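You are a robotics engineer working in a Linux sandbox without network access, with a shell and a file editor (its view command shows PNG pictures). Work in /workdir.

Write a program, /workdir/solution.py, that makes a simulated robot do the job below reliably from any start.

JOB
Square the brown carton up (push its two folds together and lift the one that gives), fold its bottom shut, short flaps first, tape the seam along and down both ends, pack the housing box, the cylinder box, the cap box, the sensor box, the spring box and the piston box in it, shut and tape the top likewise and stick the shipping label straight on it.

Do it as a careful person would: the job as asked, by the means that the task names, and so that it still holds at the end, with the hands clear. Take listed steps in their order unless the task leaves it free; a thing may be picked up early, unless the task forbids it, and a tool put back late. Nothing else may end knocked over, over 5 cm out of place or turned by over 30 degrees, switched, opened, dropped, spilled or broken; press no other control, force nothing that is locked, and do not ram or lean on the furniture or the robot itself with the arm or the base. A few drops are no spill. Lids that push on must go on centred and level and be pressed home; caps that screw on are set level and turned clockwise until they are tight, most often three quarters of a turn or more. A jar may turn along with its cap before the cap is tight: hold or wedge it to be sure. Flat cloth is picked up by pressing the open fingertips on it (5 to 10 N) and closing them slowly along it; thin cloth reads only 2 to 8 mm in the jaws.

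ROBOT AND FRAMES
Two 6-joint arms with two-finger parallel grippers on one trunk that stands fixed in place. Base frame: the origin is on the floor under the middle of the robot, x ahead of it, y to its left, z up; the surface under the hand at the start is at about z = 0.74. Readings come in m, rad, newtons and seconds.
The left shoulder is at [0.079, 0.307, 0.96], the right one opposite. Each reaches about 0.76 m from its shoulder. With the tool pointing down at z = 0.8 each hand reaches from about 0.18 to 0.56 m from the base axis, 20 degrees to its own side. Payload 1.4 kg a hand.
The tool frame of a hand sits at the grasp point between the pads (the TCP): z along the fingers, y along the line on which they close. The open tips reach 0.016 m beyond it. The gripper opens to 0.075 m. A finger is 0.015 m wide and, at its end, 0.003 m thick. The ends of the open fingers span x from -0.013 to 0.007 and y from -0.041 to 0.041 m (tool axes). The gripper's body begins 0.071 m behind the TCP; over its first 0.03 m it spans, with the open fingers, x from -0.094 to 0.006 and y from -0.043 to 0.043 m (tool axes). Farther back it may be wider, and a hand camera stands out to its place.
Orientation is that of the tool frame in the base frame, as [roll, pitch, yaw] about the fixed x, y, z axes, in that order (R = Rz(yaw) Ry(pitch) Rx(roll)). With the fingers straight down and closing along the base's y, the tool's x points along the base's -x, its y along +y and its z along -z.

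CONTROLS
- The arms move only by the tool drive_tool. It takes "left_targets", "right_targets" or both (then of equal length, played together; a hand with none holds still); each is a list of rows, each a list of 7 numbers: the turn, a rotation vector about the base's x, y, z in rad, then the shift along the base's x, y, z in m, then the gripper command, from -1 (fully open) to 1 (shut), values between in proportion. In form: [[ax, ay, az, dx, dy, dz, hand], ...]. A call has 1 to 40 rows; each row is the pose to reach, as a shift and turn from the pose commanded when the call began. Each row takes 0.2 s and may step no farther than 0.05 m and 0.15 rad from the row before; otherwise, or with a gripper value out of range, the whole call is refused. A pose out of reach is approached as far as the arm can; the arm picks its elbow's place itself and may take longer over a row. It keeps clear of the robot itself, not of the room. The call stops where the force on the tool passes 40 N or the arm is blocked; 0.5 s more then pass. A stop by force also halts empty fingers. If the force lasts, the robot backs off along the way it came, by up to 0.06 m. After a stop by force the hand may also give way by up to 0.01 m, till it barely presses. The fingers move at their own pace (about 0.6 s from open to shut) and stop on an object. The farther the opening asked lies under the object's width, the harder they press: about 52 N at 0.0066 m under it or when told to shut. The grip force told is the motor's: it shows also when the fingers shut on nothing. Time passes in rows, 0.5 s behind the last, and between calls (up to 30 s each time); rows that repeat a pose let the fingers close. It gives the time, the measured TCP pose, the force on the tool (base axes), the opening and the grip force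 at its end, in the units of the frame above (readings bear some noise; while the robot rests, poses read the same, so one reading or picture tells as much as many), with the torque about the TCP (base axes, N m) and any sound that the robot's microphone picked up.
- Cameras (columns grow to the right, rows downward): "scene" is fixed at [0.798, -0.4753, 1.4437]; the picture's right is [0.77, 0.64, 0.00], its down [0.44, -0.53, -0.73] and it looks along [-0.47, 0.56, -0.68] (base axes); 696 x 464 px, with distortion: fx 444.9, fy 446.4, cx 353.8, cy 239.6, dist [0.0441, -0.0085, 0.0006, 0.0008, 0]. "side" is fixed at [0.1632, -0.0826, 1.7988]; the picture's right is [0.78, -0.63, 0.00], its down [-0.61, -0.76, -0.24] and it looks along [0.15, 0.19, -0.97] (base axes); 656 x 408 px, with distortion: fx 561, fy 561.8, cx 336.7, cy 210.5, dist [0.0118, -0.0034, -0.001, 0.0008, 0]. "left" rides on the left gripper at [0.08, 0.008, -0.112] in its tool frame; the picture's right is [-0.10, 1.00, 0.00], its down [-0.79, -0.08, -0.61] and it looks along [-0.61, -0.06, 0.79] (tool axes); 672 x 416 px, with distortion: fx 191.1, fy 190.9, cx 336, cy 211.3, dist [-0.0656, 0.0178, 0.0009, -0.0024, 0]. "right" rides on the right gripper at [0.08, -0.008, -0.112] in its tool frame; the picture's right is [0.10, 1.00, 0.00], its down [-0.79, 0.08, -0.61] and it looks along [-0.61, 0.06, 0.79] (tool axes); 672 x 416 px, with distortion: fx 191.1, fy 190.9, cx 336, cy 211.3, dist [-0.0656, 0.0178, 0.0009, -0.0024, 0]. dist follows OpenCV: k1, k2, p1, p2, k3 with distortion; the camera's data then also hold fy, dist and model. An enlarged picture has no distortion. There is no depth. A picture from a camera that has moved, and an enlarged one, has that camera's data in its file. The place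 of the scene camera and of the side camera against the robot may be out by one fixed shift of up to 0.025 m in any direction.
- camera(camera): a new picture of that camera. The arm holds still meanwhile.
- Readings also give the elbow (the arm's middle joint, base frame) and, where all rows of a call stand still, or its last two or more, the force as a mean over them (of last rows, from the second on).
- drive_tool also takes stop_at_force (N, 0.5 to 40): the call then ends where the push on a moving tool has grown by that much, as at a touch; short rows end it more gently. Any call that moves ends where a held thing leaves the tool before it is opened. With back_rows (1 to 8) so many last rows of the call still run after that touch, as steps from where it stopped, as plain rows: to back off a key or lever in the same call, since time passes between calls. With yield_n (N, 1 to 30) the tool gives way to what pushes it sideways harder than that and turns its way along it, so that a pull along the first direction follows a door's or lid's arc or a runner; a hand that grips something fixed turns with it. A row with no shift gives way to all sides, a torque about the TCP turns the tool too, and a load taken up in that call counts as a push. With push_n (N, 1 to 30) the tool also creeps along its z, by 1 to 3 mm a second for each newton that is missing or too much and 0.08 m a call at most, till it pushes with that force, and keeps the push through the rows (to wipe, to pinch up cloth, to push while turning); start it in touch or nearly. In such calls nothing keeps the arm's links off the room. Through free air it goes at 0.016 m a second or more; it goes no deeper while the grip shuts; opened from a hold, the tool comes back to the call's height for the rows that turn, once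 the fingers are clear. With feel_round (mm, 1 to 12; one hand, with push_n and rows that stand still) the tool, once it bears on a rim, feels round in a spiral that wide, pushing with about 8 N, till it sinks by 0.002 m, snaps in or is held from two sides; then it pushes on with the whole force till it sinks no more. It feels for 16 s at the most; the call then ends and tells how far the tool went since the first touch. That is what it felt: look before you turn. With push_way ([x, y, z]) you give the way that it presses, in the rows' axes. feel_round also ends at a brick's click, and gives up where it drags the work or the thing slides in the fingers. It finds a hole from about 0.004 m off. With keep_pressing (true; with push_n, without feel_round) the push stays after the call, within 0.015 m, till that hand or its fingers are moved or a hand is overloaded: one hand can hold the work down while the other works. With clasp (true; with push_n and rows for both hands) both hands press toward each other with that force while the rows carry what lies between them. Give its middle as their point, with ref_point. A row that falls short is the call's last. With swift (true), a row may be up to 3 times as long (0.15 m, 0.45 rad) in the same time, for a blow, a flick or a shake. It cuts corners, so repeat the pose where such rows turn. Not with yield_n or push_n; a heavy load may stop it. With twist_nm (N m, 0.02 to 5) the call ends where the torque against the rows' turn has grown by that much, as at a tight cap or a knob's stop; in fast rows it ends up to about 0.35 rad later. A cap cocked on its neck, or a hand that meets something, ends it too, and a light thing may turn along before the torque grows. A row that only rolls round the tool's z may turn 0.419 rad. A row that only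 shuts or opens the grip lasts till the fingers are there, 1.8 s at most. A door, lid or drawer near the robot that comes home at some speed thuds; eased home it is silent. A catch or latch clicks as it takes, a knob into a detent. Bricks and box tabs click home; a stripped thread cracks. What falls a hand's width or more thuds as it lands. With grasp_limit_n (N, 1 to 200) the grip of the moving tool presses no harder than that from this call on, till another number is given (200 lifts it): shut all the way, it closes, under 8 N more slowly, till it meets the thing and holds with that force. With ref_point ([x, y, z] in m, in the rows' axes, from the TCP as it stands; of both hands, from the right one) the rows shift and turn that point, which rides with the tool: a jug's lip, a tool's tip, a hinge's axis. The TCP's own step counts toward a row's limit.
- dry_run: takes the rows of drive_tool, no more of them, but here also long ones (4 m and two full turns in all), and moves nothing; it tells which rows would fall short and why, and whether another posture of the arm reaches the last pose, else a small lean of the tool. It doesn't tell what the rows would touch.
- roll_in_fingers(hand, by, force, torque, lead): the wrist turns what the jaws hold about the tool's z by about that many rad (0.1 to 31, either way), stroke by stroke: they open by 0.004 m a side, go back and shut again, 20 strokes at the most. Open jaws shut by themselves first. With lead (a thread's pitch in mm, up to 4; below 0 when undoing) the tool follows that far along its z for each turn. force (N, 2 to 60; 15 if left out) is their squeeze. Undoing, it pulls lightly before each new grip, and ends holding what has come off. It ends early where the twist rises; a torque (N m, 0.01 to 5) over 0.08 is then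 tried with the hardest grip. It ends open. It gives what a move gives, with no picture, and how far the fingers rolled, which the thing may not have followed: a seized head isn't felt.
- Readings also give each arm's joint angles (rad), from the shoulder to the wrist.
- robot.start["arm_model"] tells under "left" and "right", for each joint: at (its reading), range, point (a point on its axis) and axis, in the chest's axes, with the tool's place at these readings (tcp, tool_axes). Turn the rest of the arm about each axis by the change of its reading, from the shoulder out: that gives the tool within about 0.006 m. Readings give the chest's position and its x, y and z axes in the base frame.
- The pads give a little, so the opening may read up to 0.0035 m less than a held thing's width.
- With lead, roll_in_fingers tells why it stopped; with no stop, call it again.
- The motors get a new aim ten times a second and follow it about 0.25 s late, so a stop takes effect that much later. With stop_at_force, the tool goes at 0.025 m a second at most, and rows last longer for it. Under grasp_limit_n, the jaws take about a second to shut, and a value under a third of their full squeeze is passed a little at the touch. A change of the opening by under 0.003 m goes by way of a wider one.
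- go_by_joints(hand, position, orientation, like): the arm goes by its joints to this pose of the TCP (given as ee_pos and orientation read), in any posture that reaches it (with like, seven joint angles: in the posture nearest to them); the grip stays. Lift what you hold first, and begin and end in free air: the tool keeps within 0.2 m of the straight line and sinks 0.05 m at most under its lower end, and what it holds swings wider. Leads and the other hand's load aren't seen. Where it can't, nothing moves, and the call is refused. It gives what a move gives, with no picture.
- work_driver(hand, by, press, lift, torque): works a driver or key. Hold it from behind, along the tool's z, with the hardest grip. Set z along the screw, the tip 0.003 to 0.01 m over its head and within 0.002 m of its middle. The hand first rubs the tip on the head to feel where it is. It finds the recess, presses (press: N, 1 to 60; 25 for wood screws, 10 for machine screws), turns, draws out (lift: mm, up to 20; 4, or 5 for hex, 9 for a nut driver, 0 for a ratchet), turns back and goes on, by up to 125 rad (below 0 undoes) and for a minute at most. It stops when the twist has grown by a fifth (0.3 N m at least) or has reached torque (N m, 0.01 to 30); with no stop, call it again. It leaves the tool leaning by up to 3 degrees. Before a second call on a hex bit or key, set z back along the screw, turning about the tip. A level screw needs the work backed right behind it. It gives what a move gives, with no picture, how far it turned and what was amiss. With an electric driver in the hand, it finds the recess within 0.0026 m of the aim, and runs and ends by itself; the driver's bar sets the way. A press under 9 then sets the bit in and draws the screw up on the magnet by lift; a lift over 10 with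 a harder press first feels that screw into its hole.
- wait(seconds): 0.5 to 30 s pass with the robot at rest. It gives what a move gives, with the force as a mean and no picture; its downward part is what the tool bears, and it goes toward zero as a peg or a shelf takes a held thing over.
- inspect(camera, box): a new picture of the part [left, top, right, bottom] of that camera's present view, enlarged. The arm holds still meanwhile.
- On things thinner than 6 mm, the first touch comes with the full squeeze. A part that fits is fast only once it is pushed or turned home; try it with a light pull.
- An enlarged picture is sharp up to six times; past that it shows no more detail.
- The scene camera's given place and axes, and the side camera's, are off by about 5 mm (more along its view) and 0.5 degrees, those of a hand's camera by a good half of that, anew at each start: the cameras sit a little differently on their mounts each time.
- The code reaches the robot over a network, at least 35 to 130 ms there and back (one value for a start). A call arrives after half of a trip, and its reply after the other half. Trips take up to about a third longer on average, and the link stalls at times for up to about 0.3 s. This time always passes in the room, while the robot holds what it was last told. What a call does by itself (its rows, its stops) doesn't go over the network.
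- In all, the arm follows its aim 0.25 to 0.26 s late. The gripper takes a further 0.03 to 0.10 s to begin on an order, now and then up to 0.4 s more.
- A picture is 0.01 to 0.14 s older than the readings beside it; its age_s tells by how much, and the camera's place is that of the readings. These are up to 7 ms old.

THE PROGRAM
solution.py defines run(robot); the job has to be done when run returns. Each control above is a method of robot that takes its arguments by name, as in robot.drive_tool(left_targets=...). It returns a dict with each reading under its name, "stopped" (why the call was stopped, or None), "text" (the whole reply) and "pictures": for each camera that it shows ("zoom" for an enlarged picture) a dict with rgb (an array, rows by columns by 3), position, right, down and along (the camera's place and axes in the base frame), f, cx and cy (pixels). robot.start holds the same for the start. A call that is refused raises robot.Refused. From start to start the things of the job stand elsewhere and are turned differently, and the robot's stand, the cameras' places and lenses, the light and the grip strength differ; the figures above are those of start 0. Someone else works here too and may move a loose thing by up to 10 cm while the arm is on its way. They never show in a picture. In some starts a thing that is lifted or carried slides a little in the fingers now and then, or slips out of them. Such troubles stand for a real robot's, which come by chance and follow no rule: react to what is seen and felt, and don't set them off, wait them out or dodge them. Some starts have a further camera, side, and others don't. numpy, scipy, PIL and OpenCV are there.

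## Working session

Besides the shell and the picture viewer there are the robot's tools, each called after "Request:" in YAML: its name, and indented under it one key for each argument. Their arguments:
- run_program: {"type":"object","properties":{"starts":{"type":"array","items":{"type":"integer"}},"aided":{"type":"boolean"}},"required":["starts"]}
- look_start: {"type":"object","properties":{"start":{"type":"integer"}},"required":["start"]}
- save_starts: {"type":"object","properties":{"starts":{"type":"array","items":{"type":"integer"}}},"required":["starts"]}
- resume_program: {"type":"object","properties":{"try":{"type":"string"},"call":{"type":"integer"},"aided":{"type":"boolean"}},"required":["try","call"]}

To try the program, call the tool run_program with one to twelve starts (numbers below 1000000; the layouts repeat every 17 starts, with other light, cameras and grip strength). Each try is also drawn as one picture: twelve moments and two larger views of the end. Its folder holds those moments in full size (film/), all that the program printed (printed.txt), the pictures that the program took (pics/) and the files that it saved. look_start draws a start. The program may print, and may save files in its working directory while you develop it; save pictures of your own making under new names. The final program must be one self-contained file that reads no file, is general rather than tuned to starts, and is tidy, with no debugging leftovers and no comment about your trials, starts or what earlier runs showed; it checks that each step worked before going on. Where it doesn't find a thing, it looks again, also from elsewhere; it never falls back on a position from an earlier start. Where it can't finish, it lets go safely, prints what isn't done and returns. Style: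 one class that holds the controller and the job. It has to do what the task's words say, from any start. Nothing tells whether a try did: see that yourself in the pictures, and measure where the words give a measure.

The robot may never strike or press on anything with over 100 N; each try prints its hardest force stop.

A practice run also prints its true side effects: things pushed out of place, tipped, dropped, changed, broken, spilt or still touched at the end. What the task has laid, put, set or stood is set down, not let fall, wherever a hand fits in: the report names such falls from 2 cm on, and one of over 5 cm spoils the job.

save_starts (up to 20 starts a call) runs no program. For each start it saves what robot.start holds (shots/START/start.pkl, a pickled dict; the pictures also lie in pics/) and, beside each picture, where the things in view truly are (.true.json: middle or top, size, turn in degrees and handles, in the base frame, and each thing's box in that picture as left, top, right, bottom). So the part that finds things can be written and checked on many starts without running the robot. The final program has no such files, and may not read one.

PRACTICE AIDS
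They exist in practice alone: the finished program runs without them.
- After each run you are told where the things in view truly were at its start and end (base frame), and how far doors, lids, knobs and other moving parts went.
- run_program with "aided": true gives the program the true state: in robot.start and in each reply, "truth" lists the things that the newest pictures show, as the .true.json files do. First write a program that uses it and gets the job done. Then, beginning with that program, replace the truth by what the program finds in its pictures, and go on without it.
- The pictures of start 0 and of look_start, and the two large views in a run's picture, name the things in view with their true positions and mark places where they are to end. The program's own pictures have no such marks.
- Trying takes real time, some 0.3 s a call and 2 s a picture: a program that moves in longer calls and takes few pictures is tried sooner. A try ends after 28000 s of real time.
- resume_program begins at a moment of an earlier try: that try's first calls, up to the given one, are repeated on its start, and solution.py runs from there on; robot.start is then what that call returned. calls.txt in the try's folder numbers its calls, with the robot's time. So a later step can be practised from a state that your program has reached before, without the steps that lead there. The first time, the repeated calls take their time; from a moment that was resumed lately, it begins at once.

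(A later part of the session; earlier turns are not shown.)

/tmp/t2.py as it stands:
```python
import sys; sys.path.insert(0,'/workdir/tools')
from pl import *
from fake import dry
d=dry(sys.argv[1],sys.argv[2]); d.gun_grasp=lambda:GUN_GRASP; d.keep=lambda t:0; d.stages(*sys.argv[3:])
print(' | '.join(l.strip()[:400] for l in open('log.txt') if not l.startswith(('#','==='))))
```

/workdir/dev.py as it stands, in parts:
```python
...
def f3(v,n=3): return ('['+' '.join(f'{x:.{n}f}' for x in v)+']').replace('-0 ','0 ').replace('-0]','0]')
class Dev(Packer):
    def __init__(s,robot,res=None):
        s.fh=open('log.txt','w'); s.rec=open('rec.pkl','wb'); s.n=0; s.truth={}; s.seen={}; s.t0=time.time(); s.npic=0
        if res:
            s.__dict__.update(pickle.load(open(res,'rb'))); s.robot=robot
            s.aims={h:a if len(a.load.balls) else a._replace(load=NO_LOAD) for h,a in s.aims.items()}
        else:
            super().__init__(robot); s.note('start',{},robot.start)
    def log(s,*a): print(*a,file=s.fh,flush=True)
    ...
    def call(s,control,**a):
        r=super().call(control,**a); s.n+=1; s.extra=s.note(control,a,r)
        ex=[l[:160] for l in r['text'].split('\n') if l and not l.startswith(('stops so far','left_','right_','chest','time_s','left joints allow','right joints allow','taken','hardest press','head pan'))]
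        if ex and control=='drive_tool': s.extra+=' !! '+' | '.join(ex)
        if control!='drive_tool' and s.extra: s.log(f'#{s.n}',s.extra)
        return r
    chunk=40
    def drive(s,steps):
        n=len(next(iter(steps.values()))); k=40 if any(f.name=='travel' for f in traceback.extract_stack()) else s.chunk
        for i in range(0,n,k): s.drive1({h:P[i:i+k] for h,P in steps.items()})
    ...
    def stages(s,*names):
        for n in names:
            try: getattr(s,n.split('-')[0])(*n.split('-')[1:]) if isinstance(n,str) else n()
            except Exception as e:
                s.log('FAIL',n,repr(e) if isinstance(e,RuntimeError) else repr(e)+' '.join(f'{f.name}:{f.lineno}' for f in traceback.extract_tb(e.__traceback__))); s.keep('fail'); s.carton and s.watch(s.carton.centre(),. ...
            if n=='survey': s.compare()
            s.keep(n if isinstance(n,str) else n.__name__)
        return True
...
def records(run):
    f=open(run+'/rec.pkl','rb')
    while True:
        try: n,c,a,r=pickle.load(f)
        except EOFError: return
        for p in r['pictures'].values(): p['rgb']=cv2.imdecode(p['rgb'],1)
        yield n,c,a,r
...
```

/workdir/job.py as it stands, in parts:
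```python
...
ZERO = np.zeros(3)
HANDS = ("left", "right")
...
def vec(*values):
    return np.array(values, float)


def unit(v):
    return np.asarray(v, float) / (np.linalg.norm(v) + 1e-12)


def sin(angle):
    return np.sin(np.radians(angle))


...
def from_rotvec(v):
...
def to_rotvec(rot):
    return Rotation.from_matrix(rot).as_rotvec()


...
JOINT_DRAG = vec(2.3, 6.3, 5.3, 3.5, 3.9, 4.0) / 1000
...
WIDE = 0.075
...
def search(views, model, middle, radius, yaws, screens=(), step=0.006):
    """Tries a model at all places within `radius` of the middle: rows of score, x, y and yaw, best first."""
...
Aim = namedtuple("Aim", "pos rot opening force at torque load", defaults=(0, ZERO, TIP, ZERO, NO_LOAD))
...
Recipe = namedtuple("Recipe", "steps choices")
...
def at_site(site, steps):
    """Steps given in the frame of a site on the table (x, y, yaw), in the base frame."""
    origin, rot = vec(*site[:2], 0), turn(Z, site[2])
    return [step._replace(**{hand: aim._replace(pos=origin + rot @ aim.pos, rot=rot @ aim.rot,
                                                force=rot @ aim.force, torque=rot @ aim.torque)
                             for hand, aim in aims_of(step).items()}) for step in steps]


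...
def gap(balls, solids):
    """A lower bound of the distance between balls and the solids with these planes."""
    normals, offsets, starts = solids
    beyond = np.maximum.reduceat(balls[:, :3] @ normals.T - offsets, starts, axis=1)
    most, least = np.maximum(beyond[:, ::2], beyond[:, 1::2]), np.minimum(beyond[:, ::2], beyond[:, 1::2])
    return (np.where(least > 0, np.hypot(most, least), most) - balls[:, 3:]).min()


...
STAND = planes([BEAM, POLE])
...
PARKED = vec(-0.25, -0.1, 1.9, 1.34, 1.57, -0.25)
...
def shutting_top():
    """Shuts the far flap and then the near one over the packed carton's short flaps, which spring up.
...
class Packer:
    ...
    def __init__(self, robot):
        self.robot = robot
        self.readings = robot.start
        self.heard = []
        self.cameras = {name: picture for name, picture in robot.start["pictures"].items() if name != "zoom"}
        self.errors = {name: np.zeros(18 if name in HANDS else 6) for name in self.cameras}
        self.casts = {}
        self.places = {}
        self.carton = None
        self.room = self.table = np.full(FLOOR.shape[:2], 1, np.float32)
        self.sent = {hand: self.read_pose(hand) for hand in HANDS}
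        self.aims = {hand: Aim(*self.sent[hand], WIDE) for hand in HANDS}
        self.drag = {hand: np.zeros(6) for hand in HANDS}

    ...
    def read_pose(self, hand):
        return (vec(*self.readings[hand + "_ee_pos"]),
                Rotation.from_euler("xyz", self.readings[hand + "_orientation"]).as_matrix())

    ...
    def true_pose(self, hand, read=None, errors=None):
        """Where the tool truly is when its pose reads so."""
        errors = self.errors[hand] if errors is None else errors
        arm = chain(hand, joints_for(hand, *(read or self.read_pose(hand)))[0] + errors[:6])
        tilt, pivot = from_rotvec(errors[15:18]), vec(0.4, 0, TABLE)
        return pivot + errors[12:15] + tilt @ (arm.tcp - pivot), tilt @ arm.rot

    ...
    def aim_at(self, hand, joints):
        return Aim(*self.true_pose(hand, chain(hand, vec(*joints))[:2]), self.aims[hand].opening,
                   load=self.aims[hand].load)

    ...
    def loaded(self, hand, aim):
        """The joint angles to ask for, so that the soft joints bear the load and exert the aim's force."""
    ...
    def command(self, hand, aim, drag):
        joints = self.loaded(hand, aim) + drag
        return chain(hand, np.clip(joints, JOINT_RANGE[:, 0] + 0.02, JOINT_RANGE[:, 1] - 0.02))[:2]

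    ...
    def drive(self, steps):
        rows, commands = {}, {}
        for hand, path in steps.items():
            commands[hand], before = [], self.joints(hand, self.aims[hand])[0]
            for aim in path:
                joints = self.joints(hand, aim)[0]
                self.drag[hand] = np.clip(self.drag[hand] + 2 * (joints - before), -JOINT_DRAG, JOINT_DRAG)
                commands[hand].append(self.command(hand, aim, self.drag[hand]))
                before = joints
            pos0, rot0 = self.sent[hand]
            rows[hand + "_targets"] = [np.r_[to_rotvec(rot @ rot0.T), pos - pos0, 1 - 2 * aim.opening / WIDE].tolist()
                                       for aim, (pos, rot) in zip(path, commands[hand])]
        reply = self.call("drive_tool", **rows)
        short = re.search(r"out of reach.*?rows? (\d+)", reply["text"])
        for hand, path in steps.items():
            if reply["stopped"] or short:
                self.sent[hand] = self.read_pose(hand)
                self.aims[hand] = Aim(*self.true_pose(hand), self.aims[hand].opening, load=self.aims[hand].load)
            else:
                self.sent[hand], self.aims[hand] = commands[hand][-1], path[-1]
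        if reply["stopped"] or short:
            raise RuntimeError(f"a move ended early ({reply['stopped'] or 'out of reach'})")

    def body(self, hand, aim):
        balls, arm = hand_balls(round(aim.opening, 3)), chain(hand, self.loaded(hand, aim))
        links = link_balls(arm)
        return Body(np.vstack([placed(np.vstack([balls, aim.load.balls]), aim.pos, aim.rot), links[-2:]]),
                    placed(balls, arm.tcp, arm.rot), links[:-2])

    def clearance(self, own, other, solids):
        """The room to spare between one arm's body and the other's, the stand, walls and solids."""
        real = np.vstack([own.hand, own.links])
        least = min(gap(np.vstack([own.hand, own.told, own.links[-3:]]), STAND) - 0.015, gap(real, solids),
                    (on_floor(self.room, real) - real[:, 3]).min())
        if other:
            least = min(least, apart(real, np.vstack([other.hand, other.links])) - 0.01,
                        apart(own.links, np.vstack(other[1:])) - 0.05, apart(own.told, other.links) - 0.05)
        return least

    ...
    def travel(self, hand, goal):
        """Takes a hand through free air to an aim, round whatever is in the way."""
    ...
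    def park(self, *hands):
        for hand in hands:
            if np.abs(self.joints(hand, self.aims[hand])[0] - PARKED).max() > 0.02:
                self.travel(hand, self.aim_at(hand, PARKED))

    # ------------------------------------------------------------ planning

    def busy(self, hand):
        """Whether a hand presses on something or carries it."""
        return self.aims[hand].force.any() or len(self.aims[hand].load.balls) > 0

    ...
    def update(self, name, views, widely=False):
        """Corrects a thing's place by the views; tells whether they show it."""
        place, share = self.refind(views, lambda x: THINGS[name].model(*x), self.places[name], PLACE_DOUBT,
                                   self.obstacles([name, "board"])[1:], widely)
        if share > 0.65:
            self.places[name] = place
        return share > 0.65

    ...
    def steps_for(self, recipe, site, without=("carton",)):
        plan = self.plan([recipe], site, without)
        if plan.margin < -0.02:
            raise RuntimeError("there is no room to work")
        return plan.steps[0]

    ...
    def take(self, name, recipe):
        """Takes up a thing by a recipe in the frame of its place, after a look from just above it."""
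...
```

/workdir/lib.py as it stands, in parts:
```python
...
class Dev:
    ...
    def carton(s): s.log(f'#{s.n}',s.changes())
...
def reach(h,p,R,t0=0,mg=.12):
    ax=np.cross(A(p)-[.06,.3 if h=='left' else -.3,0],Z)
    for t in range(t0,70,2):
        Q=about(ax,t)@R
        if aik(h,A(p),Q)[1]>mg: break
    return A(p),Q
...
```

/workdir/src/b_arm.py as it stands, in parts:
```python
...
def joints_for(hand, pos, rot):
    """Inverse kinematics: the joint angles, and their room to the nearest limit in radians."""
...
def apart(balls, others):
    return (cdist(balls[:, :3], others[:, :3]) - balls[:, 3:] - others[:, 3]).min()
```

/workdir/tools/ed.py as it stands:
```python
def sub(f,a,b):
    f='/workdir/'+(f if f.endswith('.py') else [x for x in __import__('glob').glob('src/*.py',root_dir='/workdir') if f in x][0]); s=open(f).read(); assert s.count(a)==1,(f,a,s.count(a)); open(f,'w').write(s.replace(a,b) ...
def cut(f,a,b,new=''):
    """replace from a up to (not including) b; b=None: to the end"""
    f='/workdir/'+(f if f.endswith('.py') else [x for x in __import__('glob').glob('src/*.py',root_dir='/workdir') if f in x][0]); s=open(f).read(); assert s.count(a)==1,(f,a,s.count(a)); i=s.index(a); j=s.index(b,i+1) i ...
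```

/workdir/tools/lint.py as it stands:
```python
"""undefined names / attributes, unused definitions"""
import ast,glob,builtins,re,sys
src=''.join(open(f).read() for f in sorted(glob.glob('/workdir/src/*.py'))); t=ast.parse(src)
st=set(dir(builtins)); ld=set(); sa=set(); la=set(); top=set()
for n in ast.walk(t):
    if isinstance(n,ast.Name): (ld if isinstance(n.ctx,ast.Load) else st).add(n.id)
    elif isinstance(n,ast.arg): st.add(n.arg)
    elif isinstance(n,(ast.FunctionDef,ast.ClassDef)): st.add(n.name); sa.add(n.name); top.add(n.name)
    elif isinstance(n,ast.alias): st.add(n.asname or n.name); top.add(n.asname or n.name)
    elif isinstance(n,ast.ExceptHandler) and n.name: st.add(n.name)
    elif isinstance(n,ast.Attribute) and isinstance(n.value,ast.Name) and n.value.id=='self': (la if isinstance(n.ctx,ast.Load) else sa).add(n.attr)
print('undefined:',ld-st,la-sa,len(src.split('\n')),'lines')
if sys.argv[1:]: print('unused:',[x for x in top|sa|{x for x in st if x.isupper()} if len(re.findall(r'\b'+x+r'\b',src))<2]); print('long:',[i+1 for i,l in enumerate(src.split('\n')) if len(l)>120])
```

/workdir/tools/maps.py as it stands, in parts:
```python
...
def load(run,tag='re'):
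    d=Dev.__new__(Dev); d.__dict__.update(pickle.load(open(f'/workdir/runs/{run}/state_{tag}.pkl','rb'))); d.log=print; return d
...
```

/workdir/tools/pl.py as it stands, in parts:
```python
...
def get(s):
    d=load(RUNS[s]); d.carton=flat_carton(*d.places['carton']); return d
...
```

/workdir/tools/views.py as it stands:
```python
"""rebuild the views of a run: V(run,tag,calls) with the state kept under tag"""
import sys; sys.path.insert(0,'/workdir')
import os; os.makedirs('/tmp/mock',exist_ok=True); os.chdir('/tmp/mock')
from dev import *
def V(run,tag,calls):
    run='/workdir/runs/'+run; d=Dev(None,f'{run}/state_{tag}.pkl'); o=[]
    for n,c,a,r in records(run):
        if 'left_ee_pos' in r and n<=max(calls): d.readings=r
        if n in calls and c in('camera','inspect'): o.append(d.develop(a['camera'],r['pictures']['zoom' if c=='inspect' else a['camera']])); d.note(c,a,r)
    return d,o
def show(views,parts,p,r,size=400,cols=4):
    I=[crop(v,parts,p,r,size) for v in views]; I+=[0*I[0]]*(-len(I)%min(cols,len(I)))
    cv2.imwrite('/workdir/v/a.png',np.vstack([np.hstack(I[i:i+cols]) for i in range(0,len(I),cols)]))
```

Request:
resume_program:
  try: "062_start22"
  call: 330
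  aided: true

```text
start 22: the program ran to its end; ended at 1037 s after 26 calls; force stops 0; side effects: pk carton front top is still touched; pk carton back top is still touched; picture: runs/067_start22/film.png
truly, at the start (base frame, m): housing box middle [0.559, 0.381, 0.763], turned -103.0 degrees; brown carton inside top [0.429, 0.017, 0.818], turned -93.0 degrees; cylinder box middle [0.526, 0.255, 0.765], turned -108.0 degrees; cap box middle [0.482, 0.401, 0.766], turned -106.0 degrees; sensor box middle [0.449, 0.275, 0.761], turned -102.0 degrees; spring box middle [0.411, 0.42, 0.762], turned -101.0 degrees; piston box middle [0.378, 0.294, 0.763], turned -107.0 degrees; shipping label middle [0.593, -0.413, 0.815], turned -107.0 degrees; brown carton back bottom flap middle [0.376, -0.13, 0.751], turned to 0.0 degrees (shut 90.0, open 0.0); brown carton front bottom flap middle [0.385, 0.019, 0.742], turned to 0.0 degrees (shut 90.0, open 0.0); brown carton left bottom flap middle [0.391, 0.054, 0.748], turned to 0.0 degrees (shut 90.0, open 0.0); brown carton back wall middle [0.459, -0.135, 0.751], turned to 178.0 degrees (shut 90.0, open 0.0); brown carton left wall middle [0.47, 0.049, 0.748], turned to 2.0 degrees (shut 90.0, open 0.0); order board middle [0.46, 0.337, 0.744], turned -105.0 degrees; brown carton back top flap middle [0.543, -0.14, 0.751], turned to 0.0 degrees (shut 90.0, open 0.0); brown carton front top flap middle [0.552, 0.009, 0.742], turned to 0.0 degrees (shut 90.0, open 0.0)
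truly, at the end (base frame, m): brown carton middle [0.492, -0.103, 0.787], turned -53.0 degrees; housing box middle [0.489, -0.174, 0.762], turned 123.0 degrees; cylinder box middle [0.442, -0.21, 0.764], turned 128.0 degrees; cap box middle [0.386, -0.137, 0.765], turned 122.0 degrees; sensor box middle [0.436, -0.104, 0.76], turned -54.0 degrees; spring box middle [0.412, -0.168, 0.796], turned 127.0 degrees; piston box middle [0.456, -0.129, 0.791], turned -52.0 degrees; shipping label middle [0.593, -0.413, 0.815], turned -107.0 degrees; brown carton back top flap middle [0.374, -0.2, 0.871], turned to 1.1 degrees (shut 90.0, open 0.0); brown carton left top flap middle [0.389, -0.092, 0.83], turned to 89.2 degrees (shut 90.0, open 0.0); brown carton left wall middle [0.365, -0.063, 0.787], turned to 87.5 degrees (shut 90.0, open 0.0); brown carton front top flap middle [0.463, -0.124, 0.846], turned to 70.4 degrees (shut 90.0, open 0.0); brown carton left bottom flap middle [0.389, -0.092, 0.745], turned to 89.8 degrees (shut 90.0, open 0.0); brown carton back wall middle [0.374, -0.201, 0.787], turned to 92.5 degrees (shut 90.0, open 0.0); brown carton right top flap middle [0.476, -0.211, 0.831], turned to 87.6 degrees (shut 90.0, open 0.0); brown carton front bottom flap middle [0.462, -0.126, 0.742], turned to 90.1 degrees (shut 90.0, open 0.0)
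truly, parts that move: brown carton back bottom flap turns from 90 (shut) to 0 (open) degrees: 0 at the start, 0 to 90 on the way, 90 at the end; brown carton front bottom flap turns from 90 (shut) to 0 (open) degrees: 0 at the start, 0 to 90.3 on the way, 90.1 at the end; brown carton left bottom flap turns from 90 (shut) to 0 (open) degrees: 0 at the start, 0 to 90 on the way, 89.8 at the end; brown carton back wall turns from 90 (shut) to 0 (open) degrees: 178 at the start, 92.5 to 178 on the way, 92.5 at the end; brown carton left wall turns from 90 (shut) to 0 (open) degrees: 2 at the start, 2 to 87.5 on the way, 87.5 at the end; brown carton back top flap turns from 90 (shut) to 0 (open) degrees: 0 at the start, -4.1 to 1.1 on the way, 1.1 at the end; brown carton front top flap turns from 90 (shut) to 0 (open) degrees: 0 at the start, -1.4 to 70.4 on the way, 70.4 at the end; brown carton left top flap turns from 90 (shut) to 0 (open) degrees: 1 at the start, 1 to 109.4 on the way, 89.2 at the end
```

```bash
cd /workdir && cat runs/$(ls runs | tail -1)/log.txt | cut -c1-150
```

```text
   plan shuttin taping. towing. m3 [440 -147 -51] 44s
   fit3 0.83 [355 18 -80] c93 [64 -3 66 2]
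#336 perform L op2.4 carton[428 33 787 -80 90]
#337 perform L carton[490 -100 787 -52 90]
#338 perform LF[-10 7 -4] 
   fit4 0.68 [437 -150 -52] c93 [65 -1 65 0] err[2 0 0 0]
   fit4W 0.71 [437 -149 -52] c93 [65 -1 65 0] err[2 1 0 0]
   plan shuttin m4  3s
   fit4 0.85 [434 -149 -52] c93 [67 -1 66 1] err[-1 1 0 0]
#351 perform L op2.6 R 
#352 perform L op2.6 Re[0 -2 -10] ltf=100 ktf=-4 ftf=40
#353 perform LF[0 0 4] op2.6 RF[7 0 0] ltf=88 ktf=-1 rtf=83
#354 perform Le[6 7 2]F[-3 5 6] op2.6 RF[-5 2 -2] carton[492 -103 787 -53 90] ktf=1 ftf=70 rtf=88 !! left hand out of reach, approached as far as the 
FAIL shut_top RuntimeError('a move ended early (out of reach)')
=== fail call 354 t=1037 real=169
```

```bash
cd /workdir && cat > tools/why.py <<'EOF'
"""why did the last drive call of a run fall short"""
import sys; sys.path.insert(0,'/workdir/tools')
from views import *
last=None
for n,c,a,r in records('/workdir/runs/'+sys.argv[1]):
    if c=='drive_tool' and ('out of reach' in r['text'] or r['stopped']):
        print(n,[l[:500] for l in r['text'].split('\n') if 'out of reach' in l or 'stopped in' in l],[len(v) for v in a.values()],*[f3(r[h+'_joint angles'],2) for h in HANDS])
EOF
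python tools/why.py 067_start22; python - <<'EOF'
import sys; sys.path.insert(0,'/workdir/tools')
from views import *
d,_=V('067_start22','fail',[1])
st=at_site(d.carton.site,d.steps_for(shutting_top(),d.carton.site))
for s in st[9:15]:
    b=d.body('left',s.left); print(f3(d.loaded('left',s.left),2),f3([gap(x,STAND) for x in (b.hand,b.told,b.links[-3:])]),f3([apart(b.told,b.links[:9]),apart(b.told[-4:],b.links[:18])]))
EOF
```

```text
354 ["left hand out of reach, approached as far as the arm can: row 15 (row 15: the arm would meet the robot's body; short by 0.003 m and 0.07 rad)"] [25, 25] [1.10 0.80 0.00 2.28 -1.34 2.16 -1.20] [-0.02 0.33 0.00 1.85 0.98 0.80 -0.69]
[1.03 0.60 2.32 -0.99 2.03 -0.89] [0.088 0.079 0.055] [0.223 0.070]
[1.11 0.86 2.27 -1.34 2.18 -1.28] [0.058 0.055 0.022] [0.217 0.061]
[1.11 0.74 2.31 -1.04 2.06 -0.95] [0.057 0.050 0.021] [0.223 0.068]
[1.02 0.56 2.33 -0.74 1.85 -0.52] [0.092 0.075 0.061] [0.224 0.078]
[0.96 0.53 1.97 0.04 1.70 -0.17] [0.147 0.111 0.132] [0.247 0.082]
[0.77 0.98 1.04 0.94 1.34 -0.09] [0.200 0.185 0.265] [0.187 0.083]
```

```bash
cd /workdir && cat > solution.py <<'EOF'
import sys; sys.path.insert(0,'/workdir')
from dev import *
def run(robot):
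    d=Dev(robot)
    for v in (vec(0,0,0,.04,0,.01),vec(0,0,.05,-.03,0,-.012),vec(0,.14,0,0,0,0)):
        p0={h:d.read_pose(h) for h in HANDS}; w=vec(0,0,0,0,.01,0)
        def rows(v,n): return [[*(v*k),-1] for k in range(1,n+1)]
        def off(): return [f3(np.r_[to_rotvec(d.read_pose(h)[1]@p0[h][1].T),d.read_pose(h)[0]-p0[h][0]]) for h in HANDS]
        t=robot.dry_run(right_targets=rows(v,12)); d.log(t['text'][:420],[k for k in t if not k.startswith(HANDS)])
        r=d.call('drive_tool',right_targets=rows(v,12),left_targets=rows(w,12))
        d.log([l[50:] for l in r['text'].split('\n') if 'reach' in l],off()); n=int(re.search(r"out of reach.*?rows? (\d+)", r["text"])[1])
        r=d.call('drive_tool',right_targets=rows(-v,n),left_targets=rows(-w,n)); d.log('back',off(),'reach' in r['text'])
EOF
```

```text
(no output)
```

Request:
run_program:
  starts: [0]
  aided: true

```text
start 0: the program ran to its end; ended at 7 s after 9 calls; force stops 0; side effects: none; picture: runs/068_start0/film.png
truly, at the start (base frame, m): brown carton middle [0.281, 0.073, 0.742], turned -26.0 degrees; housing box middle [0.398, 0.46, 0.763], turned -86.0 degrees; brown carton inside top [0.263, 0.038, 0.818], turned -26.0 degrees; cylinder box middle [0.402, 0.33, 0.765], turned -91.0 degrees; cap box middle [0.318, 0.458, 0.766], turned -89.0 degrees; sensor box middle [0.322, 0.328, 0.761], turned -85.0 degrees; spring box middle [0.245, 0.455, 0.762], turned -84.0 degrees; piston box middle [0.249, 0.325, 0.763], turned -90.0 degrees; shipping label middle [0.441, -0.294, 0.815], turned -120.0 degrees; order board middle [0.315, 0.389, 0.744], turned -88.0 degrees; brown carton left wall middle [0.25, 0.089, 0.748], turned to 2.0 degrees (shut 90.0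, open 0.0); brown carton left bottom flap middle [0.214, 0.017, 0.748], turned to 0.0 degrees (shut 90.0, open 0.0); brown carton front bottom flap middle [0.244, -0.002, 0.742], turned to 0.0 degrees (shut 90.0, open 0.0); brown carton left top flap middle [0.285, 0.161, 0.748], turned to 0.0 degrees (shut 90.0, open 0.0); brown carton front top flap middle [0.318, 0.149, 0.742], turned to 0.0 degrees (shut 90.0, open 0.0); brown carton back wall middle [0.415, 0.007, 0.751], turned to 178.0 degrees (shut 90.0, open 0.0)
truly, at the end (base frame, m): brown carton middle [0.281, 0.073, 0.742], turned -26.0 degrees; housing box middle [0.398, 0.46, 0.763], turned -86.0 degrees; brown carton inside top [0.263, 0.038, 0.818], turned -26.0 degrees; cylinder box middle [0.402, 0.33, 0.765], turned -91.0 degrees; cap box middle [0.318, 0.458, 0.766], turned -89.0 degrees; sensor box middle [0.322, 0.328, 0.761], turned -85.0 degrees; spring box middle [0.245, 0.455, 0.762], turned -84.0 degrees; piston box middle [0.249, 0.325, 0.763], turned -90.0 degrees; shipping label middle [0.441, -0.294, 0.815], turned -120.0 degrees; order board middle [0.315, 0.389, 0.744], turned -88.0 degrees; brown carton left wall middle [0.25, 0.089, 0.748], turned to 2.0 degrees (shut 90.0, open 0.0); brown carton left bottom flap middle [0.214, 0.017, 0.748], turned to 0.0 degrees (shut 90.0, open 0.0); brown carton front bottom flap middle [0.244, -0.002, 0.742], turned to 0.0 degrees (shut 90.0, open 0.0); brown carton left top flap middle [0.285, 0.161, 0.748], turned to 0.0 degrees (shut 90.0, open 0.0); brown carton front top flap middle [0.318, 0.149, 0.742], turned to 0.0 degrees (shut 90.0, open 0.0); brown carton back wall middle [0.415, 0.007, 0.751], turned to 178.0 degrees (shut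 90.0, open 0.0)
truly, parts that move: brown carton left wall turns from 90 (shut) to 0 (open) degrees: 2 at the start, 2 to 2 on the way, 2 at the end; brown carton left bottom flap turns from 90 (shut) to 0 (open) degrees: 0 at the start, 0 to 0 on the way, 0 at the end; brown carton front bottom flap turns from 90 (shut) to 0 (open) degrees: 0 at the start, 0 to 0 on the way, 0 at the end; brown carton left top flap turns from 90 (shut) to 0 (open) degrees: 0 at the start, 0 to 0 on the way, 0 at the end; brown carton front top flap turns from 90 (shut) to 0 (open) degrees: 0 at the start, 0 to 0 on the way, 0 at the end; brown carton back wall turns from 90 (shut) to 0 (open) degrees: 178 at the start, 178 to 178 on the way, 178 at the end; brown carton back bottom flap turns from 90 (shut) to 0 (open) degrees: 0 at the start, 0 to 0 on the way, 0 at the end
```

```bash
cd /workdir && cat runs/$(ls runs | tail -1)/log.txt
```

```text
right hand would fall short: row 1, 2, 3, 4, 5, 6, 7, 8, 9, 10, 11, 12 (row 1: joint 4 at its end (1 is at the shoulder); short by 0.038 m and 0.0 rad; no clear posture reaches the last pose from here) ['stopped', 'text', 'truth', 'pictures']
['arm can: row 1 (row 1: joint 4 at its end (1 is at the shoulder); short by 0.039 m and 0.0 rad)'] ['[0.000 0.002 -0.000 -0.001 0.008 -0.001]', '[0.002 -0.002 -0.000 0.002 -0.001 0.001]']
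back ['[0.000 0.002 -0.000 0.001 0.001 -0.000]', '[-0.003 0.001 0.004 -0.037 -0.000 -0.014]'] False
right hand would fall short: row 6, 7, 8, 9, 10, 11, 12 (row 6: the arm would meet the robot's body; short by 0.033 m and 0.052 rad; no clear posture reaches the last pose from here) ['stopped', 'text', 'truth', 'pictures']
["arm can: row 6 (row 6: the arm would meet the robot's body; short by 0.032 m and 0.052 rad)"] ['[0.002 -0.002 -0.000 -0.002 0.059 0.000]', '[0.008 -0.002 0.243 -0.145 0.001 -0.057]']
back ['[-0.001 0.003 0.002 -0.002 0.000 -0.000]', '[0.010 -0.003 -0.056 0.028 -0.001 0.016]'] False
right hand would fall short: row 1, 2, 3, 4, 5, 6, 7, 8, 9, 10, 11, 12 (row 1: joint 4 at its end (1 is at the shoulder); short by 0.001 m and 0.105 rad; no clear posture reaches the last pose from here) ['stopped', 'text', 'truth', 'pictures']
['arm can: row 1 (row 1: joint 4 at its end (1 is at the shoulder); short by 0.001 m and 0.105 rad)'] ['[0.000 -0.003 -0.001 -0.001 0.007 0.001]', '[-0.004 0.026 0.000 -0.001 0.001 -0.002]']
back ['[0.000 -0.002 -0.001 0.001 0.000 0.000]', '[0.004 -0.103 -0.002 0.002 0.001 -0.002]'] False
```

```bash
cd /workdir && python - <<'EOF'
import sys; sys.path.insert(0,'/workdir/tools')
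from views import *
for run,ns in(('066_start22',(369,374)),('063_start22',(365,366))):
  for n,c,a,r in records('/workdir/runs/'+run):
    if n in ns: print(n,list(a),r['left_force'],r['left_ee_pos'],r['right_force'],r['stopped'])
EOF
```

```text
369 ['right_targets'] [-0.9, -0.7, 16.4] [0.3674, -0.1217, 0.8512] [1.0, 1.7, -1.9] None
374 ['right_targets'] [-0.3, -0.2, 3.7] [0.3784, -0.1343, 0.8625] [1.3, -0.3, -0.7] stopped in row 9 (right hand): the force on the tool passed its limit at 40 N (the readings are from after the stop); the commanded pose is now the measured one
365 ['left_targets', 'right_targets'] [-1.5, 2.5, 8.8] [0.3686, -0.1001, 0.8483] [-3.3, -4.4, 10.4] None
366 ['left_targets', 'right_targets'] [0.0, 1.4, 2.1] [0.3809, -0.111, 0.8637] [-1.3, -1.1, 0.4] stopped in row 8 (left hand): the arm was blocked (hand on something outside); the commanded pose is now the measured one
```

```bash
cd /workdir; cat > /tmp/e.py <<'EOF'
import sys; sys.path.insert(0,'/workdir/tools')
from ed import *
cut('f_core','    def drive(','    def body(','''    def rows_for(self, hand, path):
        """The rows that take a hand along a path, leading each joint by what its friction holds it back."""
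        (sent_pos, sent_rot), before, rows = self.sent[hand], self.joints(hand, self.aims[hand])[0], [np.zeros(7)]
        for aim in path:
            joints, last = self.joints(hand, aim)[0], from_rotvec(rows[-1][:3])
            self.drag[hand], before = np.clip(self.drag[hand] + 2 * (joints - before), -JOINT_DRAG, JOINT_DRAG), joints
            pos, rot = self.command(hand, aim, self.drag[hand])
            turned = from_rotvec(at_most(to_rotvec(rot @ sent_rot.T @ last.T), 0.145)) @ last
            moved = rows[-1][3:6] + at_most(pos - sent_pos - rows[-1][3:6], 0.049)
            rows.append(np.r_[to_rotvec(turned), moved, 1 - 2 * aim.opening / WIDE])
        return np.array(rows)

    def drive(self, paths):
        """Sends the hands along paths of equal length, going on past rows that fall only a little short."""
        rows = {hand: self.rows_for(hand, path) for hand, path in paths.items()}
        reply = self.call("drive_tool", **{hand + "_targets": rows[hand][1:].tolist() for hand in paths})
        if reply["stopped"]:
            for hand in HANDS:
                self.take_as_is(hand)
            raise RuntimeError(reply["stopped"])
        shorts = {hand: (int(row), float(metres), float(radians)) for hand, row, metres, radians in re.findall(
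            r"(left|right) hand out of reach.*?row (\\d+).*?short by (\\S+) m and (\\S+) rad", reply["text"])}
        done = min([row for row, _, _ in shorts.values()] + [len(path) for path in paths.values()])
        for hand, path in paths.items():
            (before, row), (_, metres, radians) = rows[hand][done - 1:done + 1], shorts.get(hand, ZERO)
            self.sent[hand] = (self.sent[hand][0] + row[3:6] + at_most((before - row)[3:6], metres),
                               from_rotvec(row[:3] + at_most((before - row)[:3], radians)) @ self.sent[hand][1])
            self.aims[hand] = path[done - 1]
        self.unsure |= set(shorts)
        for hand, (_, metres, radians) in shorts.items():
            if metres > 0.03 or radians > 0.14:
                self.take_as_is(hand)
                raise RuntimeError(f"the {hand} hand cannot reach where it should")
        if any(path[done:] for path in paths.values()):
            self.drive({hand: path[done:] for hand, path in paths.items()})

    def take_as_is(self, hand):
        """Takes the pose that a hand reads for the one that it is told."""
        self.sent[hand] = self.read_pose(hand)
        self.aims[hand] = Aim(*self.true_pose(hand), self.aims[hand].opening, load=self.aims[hand].load)
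        self.unsure.add(hand)

''')
sub('f_core','''                self.take_as_is(hand)
                raise RuntimeError(f"the {hand} hand cannot''','''                raise RuntimeError(f"the {hand} hand cannot''')
cut('f_core','    def take_as_is(','    def body(')
sub('f_core','''                self.take_as_is(hand)
            raise RuntimeError(reply["stopped"])''','''                self.sent[hand] = self.read_pose(hand)
                self.aims[hand] = Aim(*self.true_pose(hand), self.aims[hand].opening, load=self.aims[hand].load)
            self.unsure = set(HANDS)
            raise RuntimeError(reply["stopped"])''')
sub('f_core','''        self.drag = {hand''','''        self.unsure = set()
        self.drag = {hand''')
sub('f_core','''                self.travel(hand, self.aim_at(hand, PARKED))
''','''                self.travel(hand, self.aim_at(hand, PARKED))
            if hand in self.unsure:
                self.unsure.remove(hand)
                self.call("go_by_joints", hand=hand, position=self.sent[hand][0].tolist(),
                          orientation=Rotation.from_matrix(self.sent[hand][1]).as_euler("xyz").tolist(),
                          like=list(self.readings[hand + "_joint angles"]))
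''')
sub('f_core','''        least = min(gap(np.vstack([own.hand, own.told, own.links[-3:]]), STAND) - 0.015, gap(real, solids),
                    (on_floor''','''        least = min(gap(np.vstack([own.hand, own.told, own.links[-3:] + (0, 0, 0, 0.014)]), STAND) - 0.015,
                    gap(real, solids), (on_floor''')
sub('a_geom','def sin(angle):','''def at_most(v, length):
    return unit(v) * min(np.linalg.norm(v), length)


def sin(angle):''')
sub('dev.py',"            s.__dict__.update(pickle","            s.unsure=set(); s.__dict__.update(pickle")
EOF
python /tmp/e.py; cat > solution.py <<'EOF'
import sys; sys.path.insert(0,'/workdir')
from dev import *
def run(robot):
    d=Dev(robot,'/workdir/runs/062_start22/state_tuck_top.pkl')
    d.chunk=25
    def take_label(): p=d.take('label',Recipe(partial(taking_label,-1),[])); d.places['label']=p
    d.stages('shut_top','take_gun','tape','put_gun_back','check_tape',take_label)
EOF
python tools/lint.py x | head -1; python /tmp/t2.py 062_start22 tuck_top shut_top
```

```text
undefined: {'unroll', 'f3'} {'log', 'n', 'corner', 'lying', 'lower', 'site', 'upper'} 1800 lines
plan shuttin taping. towing. m1 [451 -155 -52] 46s | plan shuttin m1  4s
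```

Request:
resume_program:
  try: "062_start22"
  call: 330
  aided: true

```text
start 22: the program ran to its end; ended at 1126 s after 55 calls; force stops 0; side effects: pk gun is still touched; picture: runs/069_start22/film.png
truly, at the start (base frame, m): housing box middle [0.559, 0.381, 0.763], turned -103.0 degrees; brown carton inside top [0.429, 0.017, 0.818], turned -93.0 degrees; cylinder box middle [0.526, 0.255, 0.765], turned -108.0 degrees; cap box middle [0.482, 0.401, 0.766], turned -106.0 degrees; sensor box middle [0.449, 0.275, 0.761], turned -102.0 degrees; spring box middle [0.411, 0.42, 0.762], turned -101.0 degrees; piston box middle [0.378, 0.294, 0.763], turned -107.0 degrees; shipping label middle [0.593, -0.413, 0.815], turned -107.0 degrees; brown carton back bottom flap middle [0.376, -0.13, 0.751], turned to 0.0 degrees (shut 90.0, open 0.0); brown carton front bottom flap middle [0.385, 0.019, 0.742], turned to 0.0 degrees (shut 90.0, open 0.0); brown carton left bottom flap middle [0.391, 0.054, 0.748], turned to 0.0 degrees (shut 90.0, open 0.0); brown carton back wall middle [0.459, -0.135, 0.751], turned to 178.0 degrees (shut 90.0, open 0.0); brown carton left wall middle [0.47, 0.049, 0.748], turned to 2.0 degrees (shut 90.0, open 0.0); order board middle [0.46, 0.337, 0.744], turned -105.0 degrees; brown carton back top flap middle [0.543, -0.14, 0.751], turned to 0.0 degrees (shut 90.0, open 0.0); brown carton front top flap middle [0.552, 0.009, 0.742], turned to 0.0 degrees (shut 90.0, open 0.0)
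truly, at the end (base frame, m): brown carton middle [0.498, -0.106, 0.787], turned -51.0 degrees; housing box middle [0.497, -0.178, 0.762], turned 125.0 degrees; brown carton inside top [0.439, -0.155, 0.748], turned -51.0 degrees; cylinder box middle [0.451, -0.216, 0.764], turned 130.0 degrees; spring box middle [0.42, -0.174, 0.796], turned 129.0 degrees; piston box middle [0.463, -0.134, 0.79], turned -52.0 degrees; shipping label middle [0.593, -0.413, 0.815], turned -107.0 degrees; brown carton front top flap middle [0.469, -0.13, 0.833], turned to 90.3 degrees (shut 90.0, open 0.0); red tape gun middle [0.402, -0.113, 0.995], turned -52.0 degrees; brown carton right top flap middle [0.486, -0.215, 0.829], turned to 90.0 degrees (shut 90.0, open 0.0); brown carton back top flap middle [0.413, -0.184, 0.833], turned to 90.3 degrees (shut 90.0, open 0.0); brown carton front bottom flap middle [0.469, -0.13, 0.742], turned to 90.0 degrees (shut 90.0, open 0.0); brown carton left top flap middle [0.395, -0.099, 0.829], turned to 90.0 degrees (shut 90.0, open 0.0); brown carton right wall middle [0.511, -0.244, 0.787], turned to 87.5 degrees (shut 90.0, open 0.0); brown carton right bottom flap middle [0.486, -0.215, 0.745], turned to 89.7 degrees (shut 90.0, open 0.0); brown carton back bottom flap middle [0.413, -0.184, 0.742], turned to 90.0 degrees (shut 90.0, open 0.0)
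truly, parts that move: brown carton back bottom flap turns from 90 (shut) to 0 (open) degrees: 0 at the start, 0 to 90.1 on the way, 90 at the end; brown carton front bottom flap turns from 90 (shut) to 0 (open) degrees: 0 at the start, 0 to 90.2 on the way, 90 at the end; brown carton left bottom flap turns from 90 (shut) to 0 (open) degrees: 0 at the start, 0 to 89.9 on the way, 89.7 at the end; brown carton back wall turns from 90 (shut) to 0 (open) degrees: 178 at the start, 92.5 to 178 on the way, 92.5 at the end; brown carton left wall turns from 90 (shut) to 0 (open) degrees: 2 at the start, 2 to 87.5 on the way, 87.5 at the end; brown carton back top flap turns from 90 (shut) to 0 (open) degrees: 0 at the start, -4.1 to 90.3 on the way, 90.3 at the end; brown carton front top flap turns from 90 (shut) to 0 (open) degrees: 0 at the start, -1.3 to 90.3 on the way, 90.3 at the end; brown carton left top flap turns from 90 (shut) to 0 (open) degrees: 66.6 at the start, 66.6 to 99.2 on the way, 90 at the end
```

```bash
cd /workdir && cat runs/$(ls runs | tail -1)/log.txt | cut -c1-150 | tail -n +9
```

```text
   fit4 0.86 [445 -157 -53] c93 [70 -1 66 1] err[-1 1 0 0]
#351 perform L op2.6 R 
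#352 perform L op2.6 Re[-1 -1 -10]F[5 -1 0] ltf=99 ktf=-4 ftf=39
#353 perform L op2.6 RF[-5 2 -2] ltf=88 ktf=-1 rtf=83
#354 perform Le[-4 3 -9]F[2 -1 6] R carton[499 -107 787 -52 90] ktf=4 ltf=93 ftf=66 rtf=87
#355 perform Le[-10 19 -11]F[-2 3 14] R housing[497 -178 762 125 0] cylinder[451 -216 764 130 0] cap[393 -144 765 124 2] piston[463 -134 791 -51 7] lt
#356 perform Le[-22 11 -7]F[-3 0 17] Re[8 1 -4]F[1 0 7] ktf=90
#357 perform Le[-12 14 -10]F[0 -1 18] Re[8 1 -4]F[3 0 10] 
#358 perform Le[-12 14 -10]F[-1 1 18] R 
   fit4 0.62 [444 -156 -51] c93 [80 91 95 88] err[0 1 0 0]
   fit4W 0.62 [444 -156 -51] c93 [80 91 95 88] err[0 1 0 0]
=== shut_top call 363 t=1062 real=177
#369 take R op21.8 gun[433 -467 770 -80 2]
#370 take RF[0 0 -6] op21.8 gun[435 -468 839 -80 2]
=== take_gun call 370 t=1083 real=206
#371 tape R op21.8 gun[550 -291 1006 -65 88]
   grasp [-3.5 0.3 2.4] [-0.6 1.6 0.2] 0.83
#375 tape R op21.8 Le[-12 15 -10]F[-1 1 17] gun[555 -297 925 -69 90]
#376 tape RF[-4 2 -5] op21.8 gun[558 -300 926 -66 90]
#377 tape R op21.8 gun[557 -300 924 -72 89]
#378 tape Re[3 6 9] op21.8 Le[-12 15 -10]F[0 0 17] gun[548 -285 979 -40 90] !! heard: rip, snap, rip
#379 tape Re[-4 4 0] op21.8 Le[-12 15 -11]F[0 0 17] gun[512 -246 991 -51 90] !! heard: rip, rip
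#380 tape R op21.8 Le[-12 15 -11]F[0 0 17] gun[474 -200 995 -53 89] !! heard: rip, rip
#381 tape R op21.8 LF[-12 5 0] 
#382 tape R op21.8 Le[-3 4 -12]F[-1 1 12] 
#383 tape R op21.8 Le[-5 2 4] gun[402 -113 995 -52 90] !! heard: rip, rip, rip | stopped in row 25 (left hand): the arm was blocked; the commanded pos
FAIL tape RuntimeError('stopped in row 25 (left hand): the arm was blocked; the commanded pose is now the measured one')
=== fail call 383 t=1126 real=288
```

```bash
cd /workdir; cat > tools/lag.py <<'EOF'
"""lag.py RUN TAG HAND: commanded vs read joints in the calls after a kept state"""
import sys; sys.path.insert(0,'/workdir/tools')
from views import *
run,tag,h=sys.argv[1:4]; S=pickle.load(open(f'/workdir/runs/{run}/state_{tag}.pkl','rb')); p,R=S['sent'][h]
for n,c,a,r in records('/workdir/runs/'+run):
    if c=='drive_tool' and n>S['n'] and h+'_targets' in a:
        t=np.array(a[h+'_targets'][int(re.search(r'row (\d+)',r['stopped'])[1])-1 if r['stopped'] else -1]); p,R=p+t[3:6],from_rotvec(t[:3])@R
        q=joints_for(h,np.array(r[h+'_ee_pos']),Rotation.from_euler('xyz',r[h+'_orientation']).as_matrix())[0]
        if n>=int(sys.argv[4]): print(n,f3((p-r[h+'_ee_pos'])*1e3,0),f3(q,2),f3(joints_for(h,p,R)[0]-q,2),r[h+'_force'],r['time_s'])
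EOF
python tools/lag.py 069_start22 take_gun left 380;python tools/lag.py 069_start22 take_gun right 382; grep -h "arm was blocked" -B1 runs/008_start10/log.txt runs/029_start10/log.txt | cut -c1-250
```

```text
380 [-45 51 -72] [0.86 0.68 1.48 0.46 1.54 -0.10] [0.00 0.11 0.06 0.13 0.01 0.01] [-0.4, 0.4, 17.0] 1110.5
381 [1 -1 -2] [0.54 1.15 0.78 0.60 0.74 0.65] [-0.00 0.01 -0.01 -0.00 -0.00 0.00] [-12.0, 5.1, 0.4] 1116.3
382 [-14 18 -85] [0.51 1.34 0.76 0.29 0.59 1.05] [0.00 0.09 0.04 0.07 0.13 -0.03] [-1.2, 0.7, 12.3] 1119.9
383 [-21 30 -129] [0.51 1.34 0.74 0.26 0.54 1.06] [0.00 0.13 0.06 0.12 0.22 -0.06] [0.9, -1.1, -0.7] 1126.1
382 [-12 1 -18] [0.20 -0.13 2.07 0.19 1.22 -0.47] [0.00 0.01 0.01 0.05 -0.01 0.01] [1.6, -0.4, 2.9] 1119.9
383 [-11 3 -22] [0.74 -0.26 2.27 0.05 1.83 -0.46] [0.01 0.02 0.01 0.04 -0.04 0.04] [0.2, 0.3, -0.4] 1126.1
#28 F30 L[350 302 754] e[0 0 0] F[-1 1 0] R[328 -95 761] e[0 0 0] F[-1 -2 0] carton[342 181 742]y-92t0
   !! ['stopped in row 4 (right hand): the arm was blocked (hand on something outside); the commanded pose is now the measured one']
--
#137  L[293 552 959] e[0 0 0] F[1 -2 0] carton[299 5 861]y-73t90 kbf=90.3 fbf=90.5 lbf=95.7 rbf=92.6 gun[384 -44 1058]y70t93
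   !! ['the left forearm leant on something, up to 39 N', 'hardest press of base, trunk or arm so far: 34 N', 'stopped in row 8 (left hand): the arm was blocked (forearm on something outside); the commanded pose is now the measured one']
```

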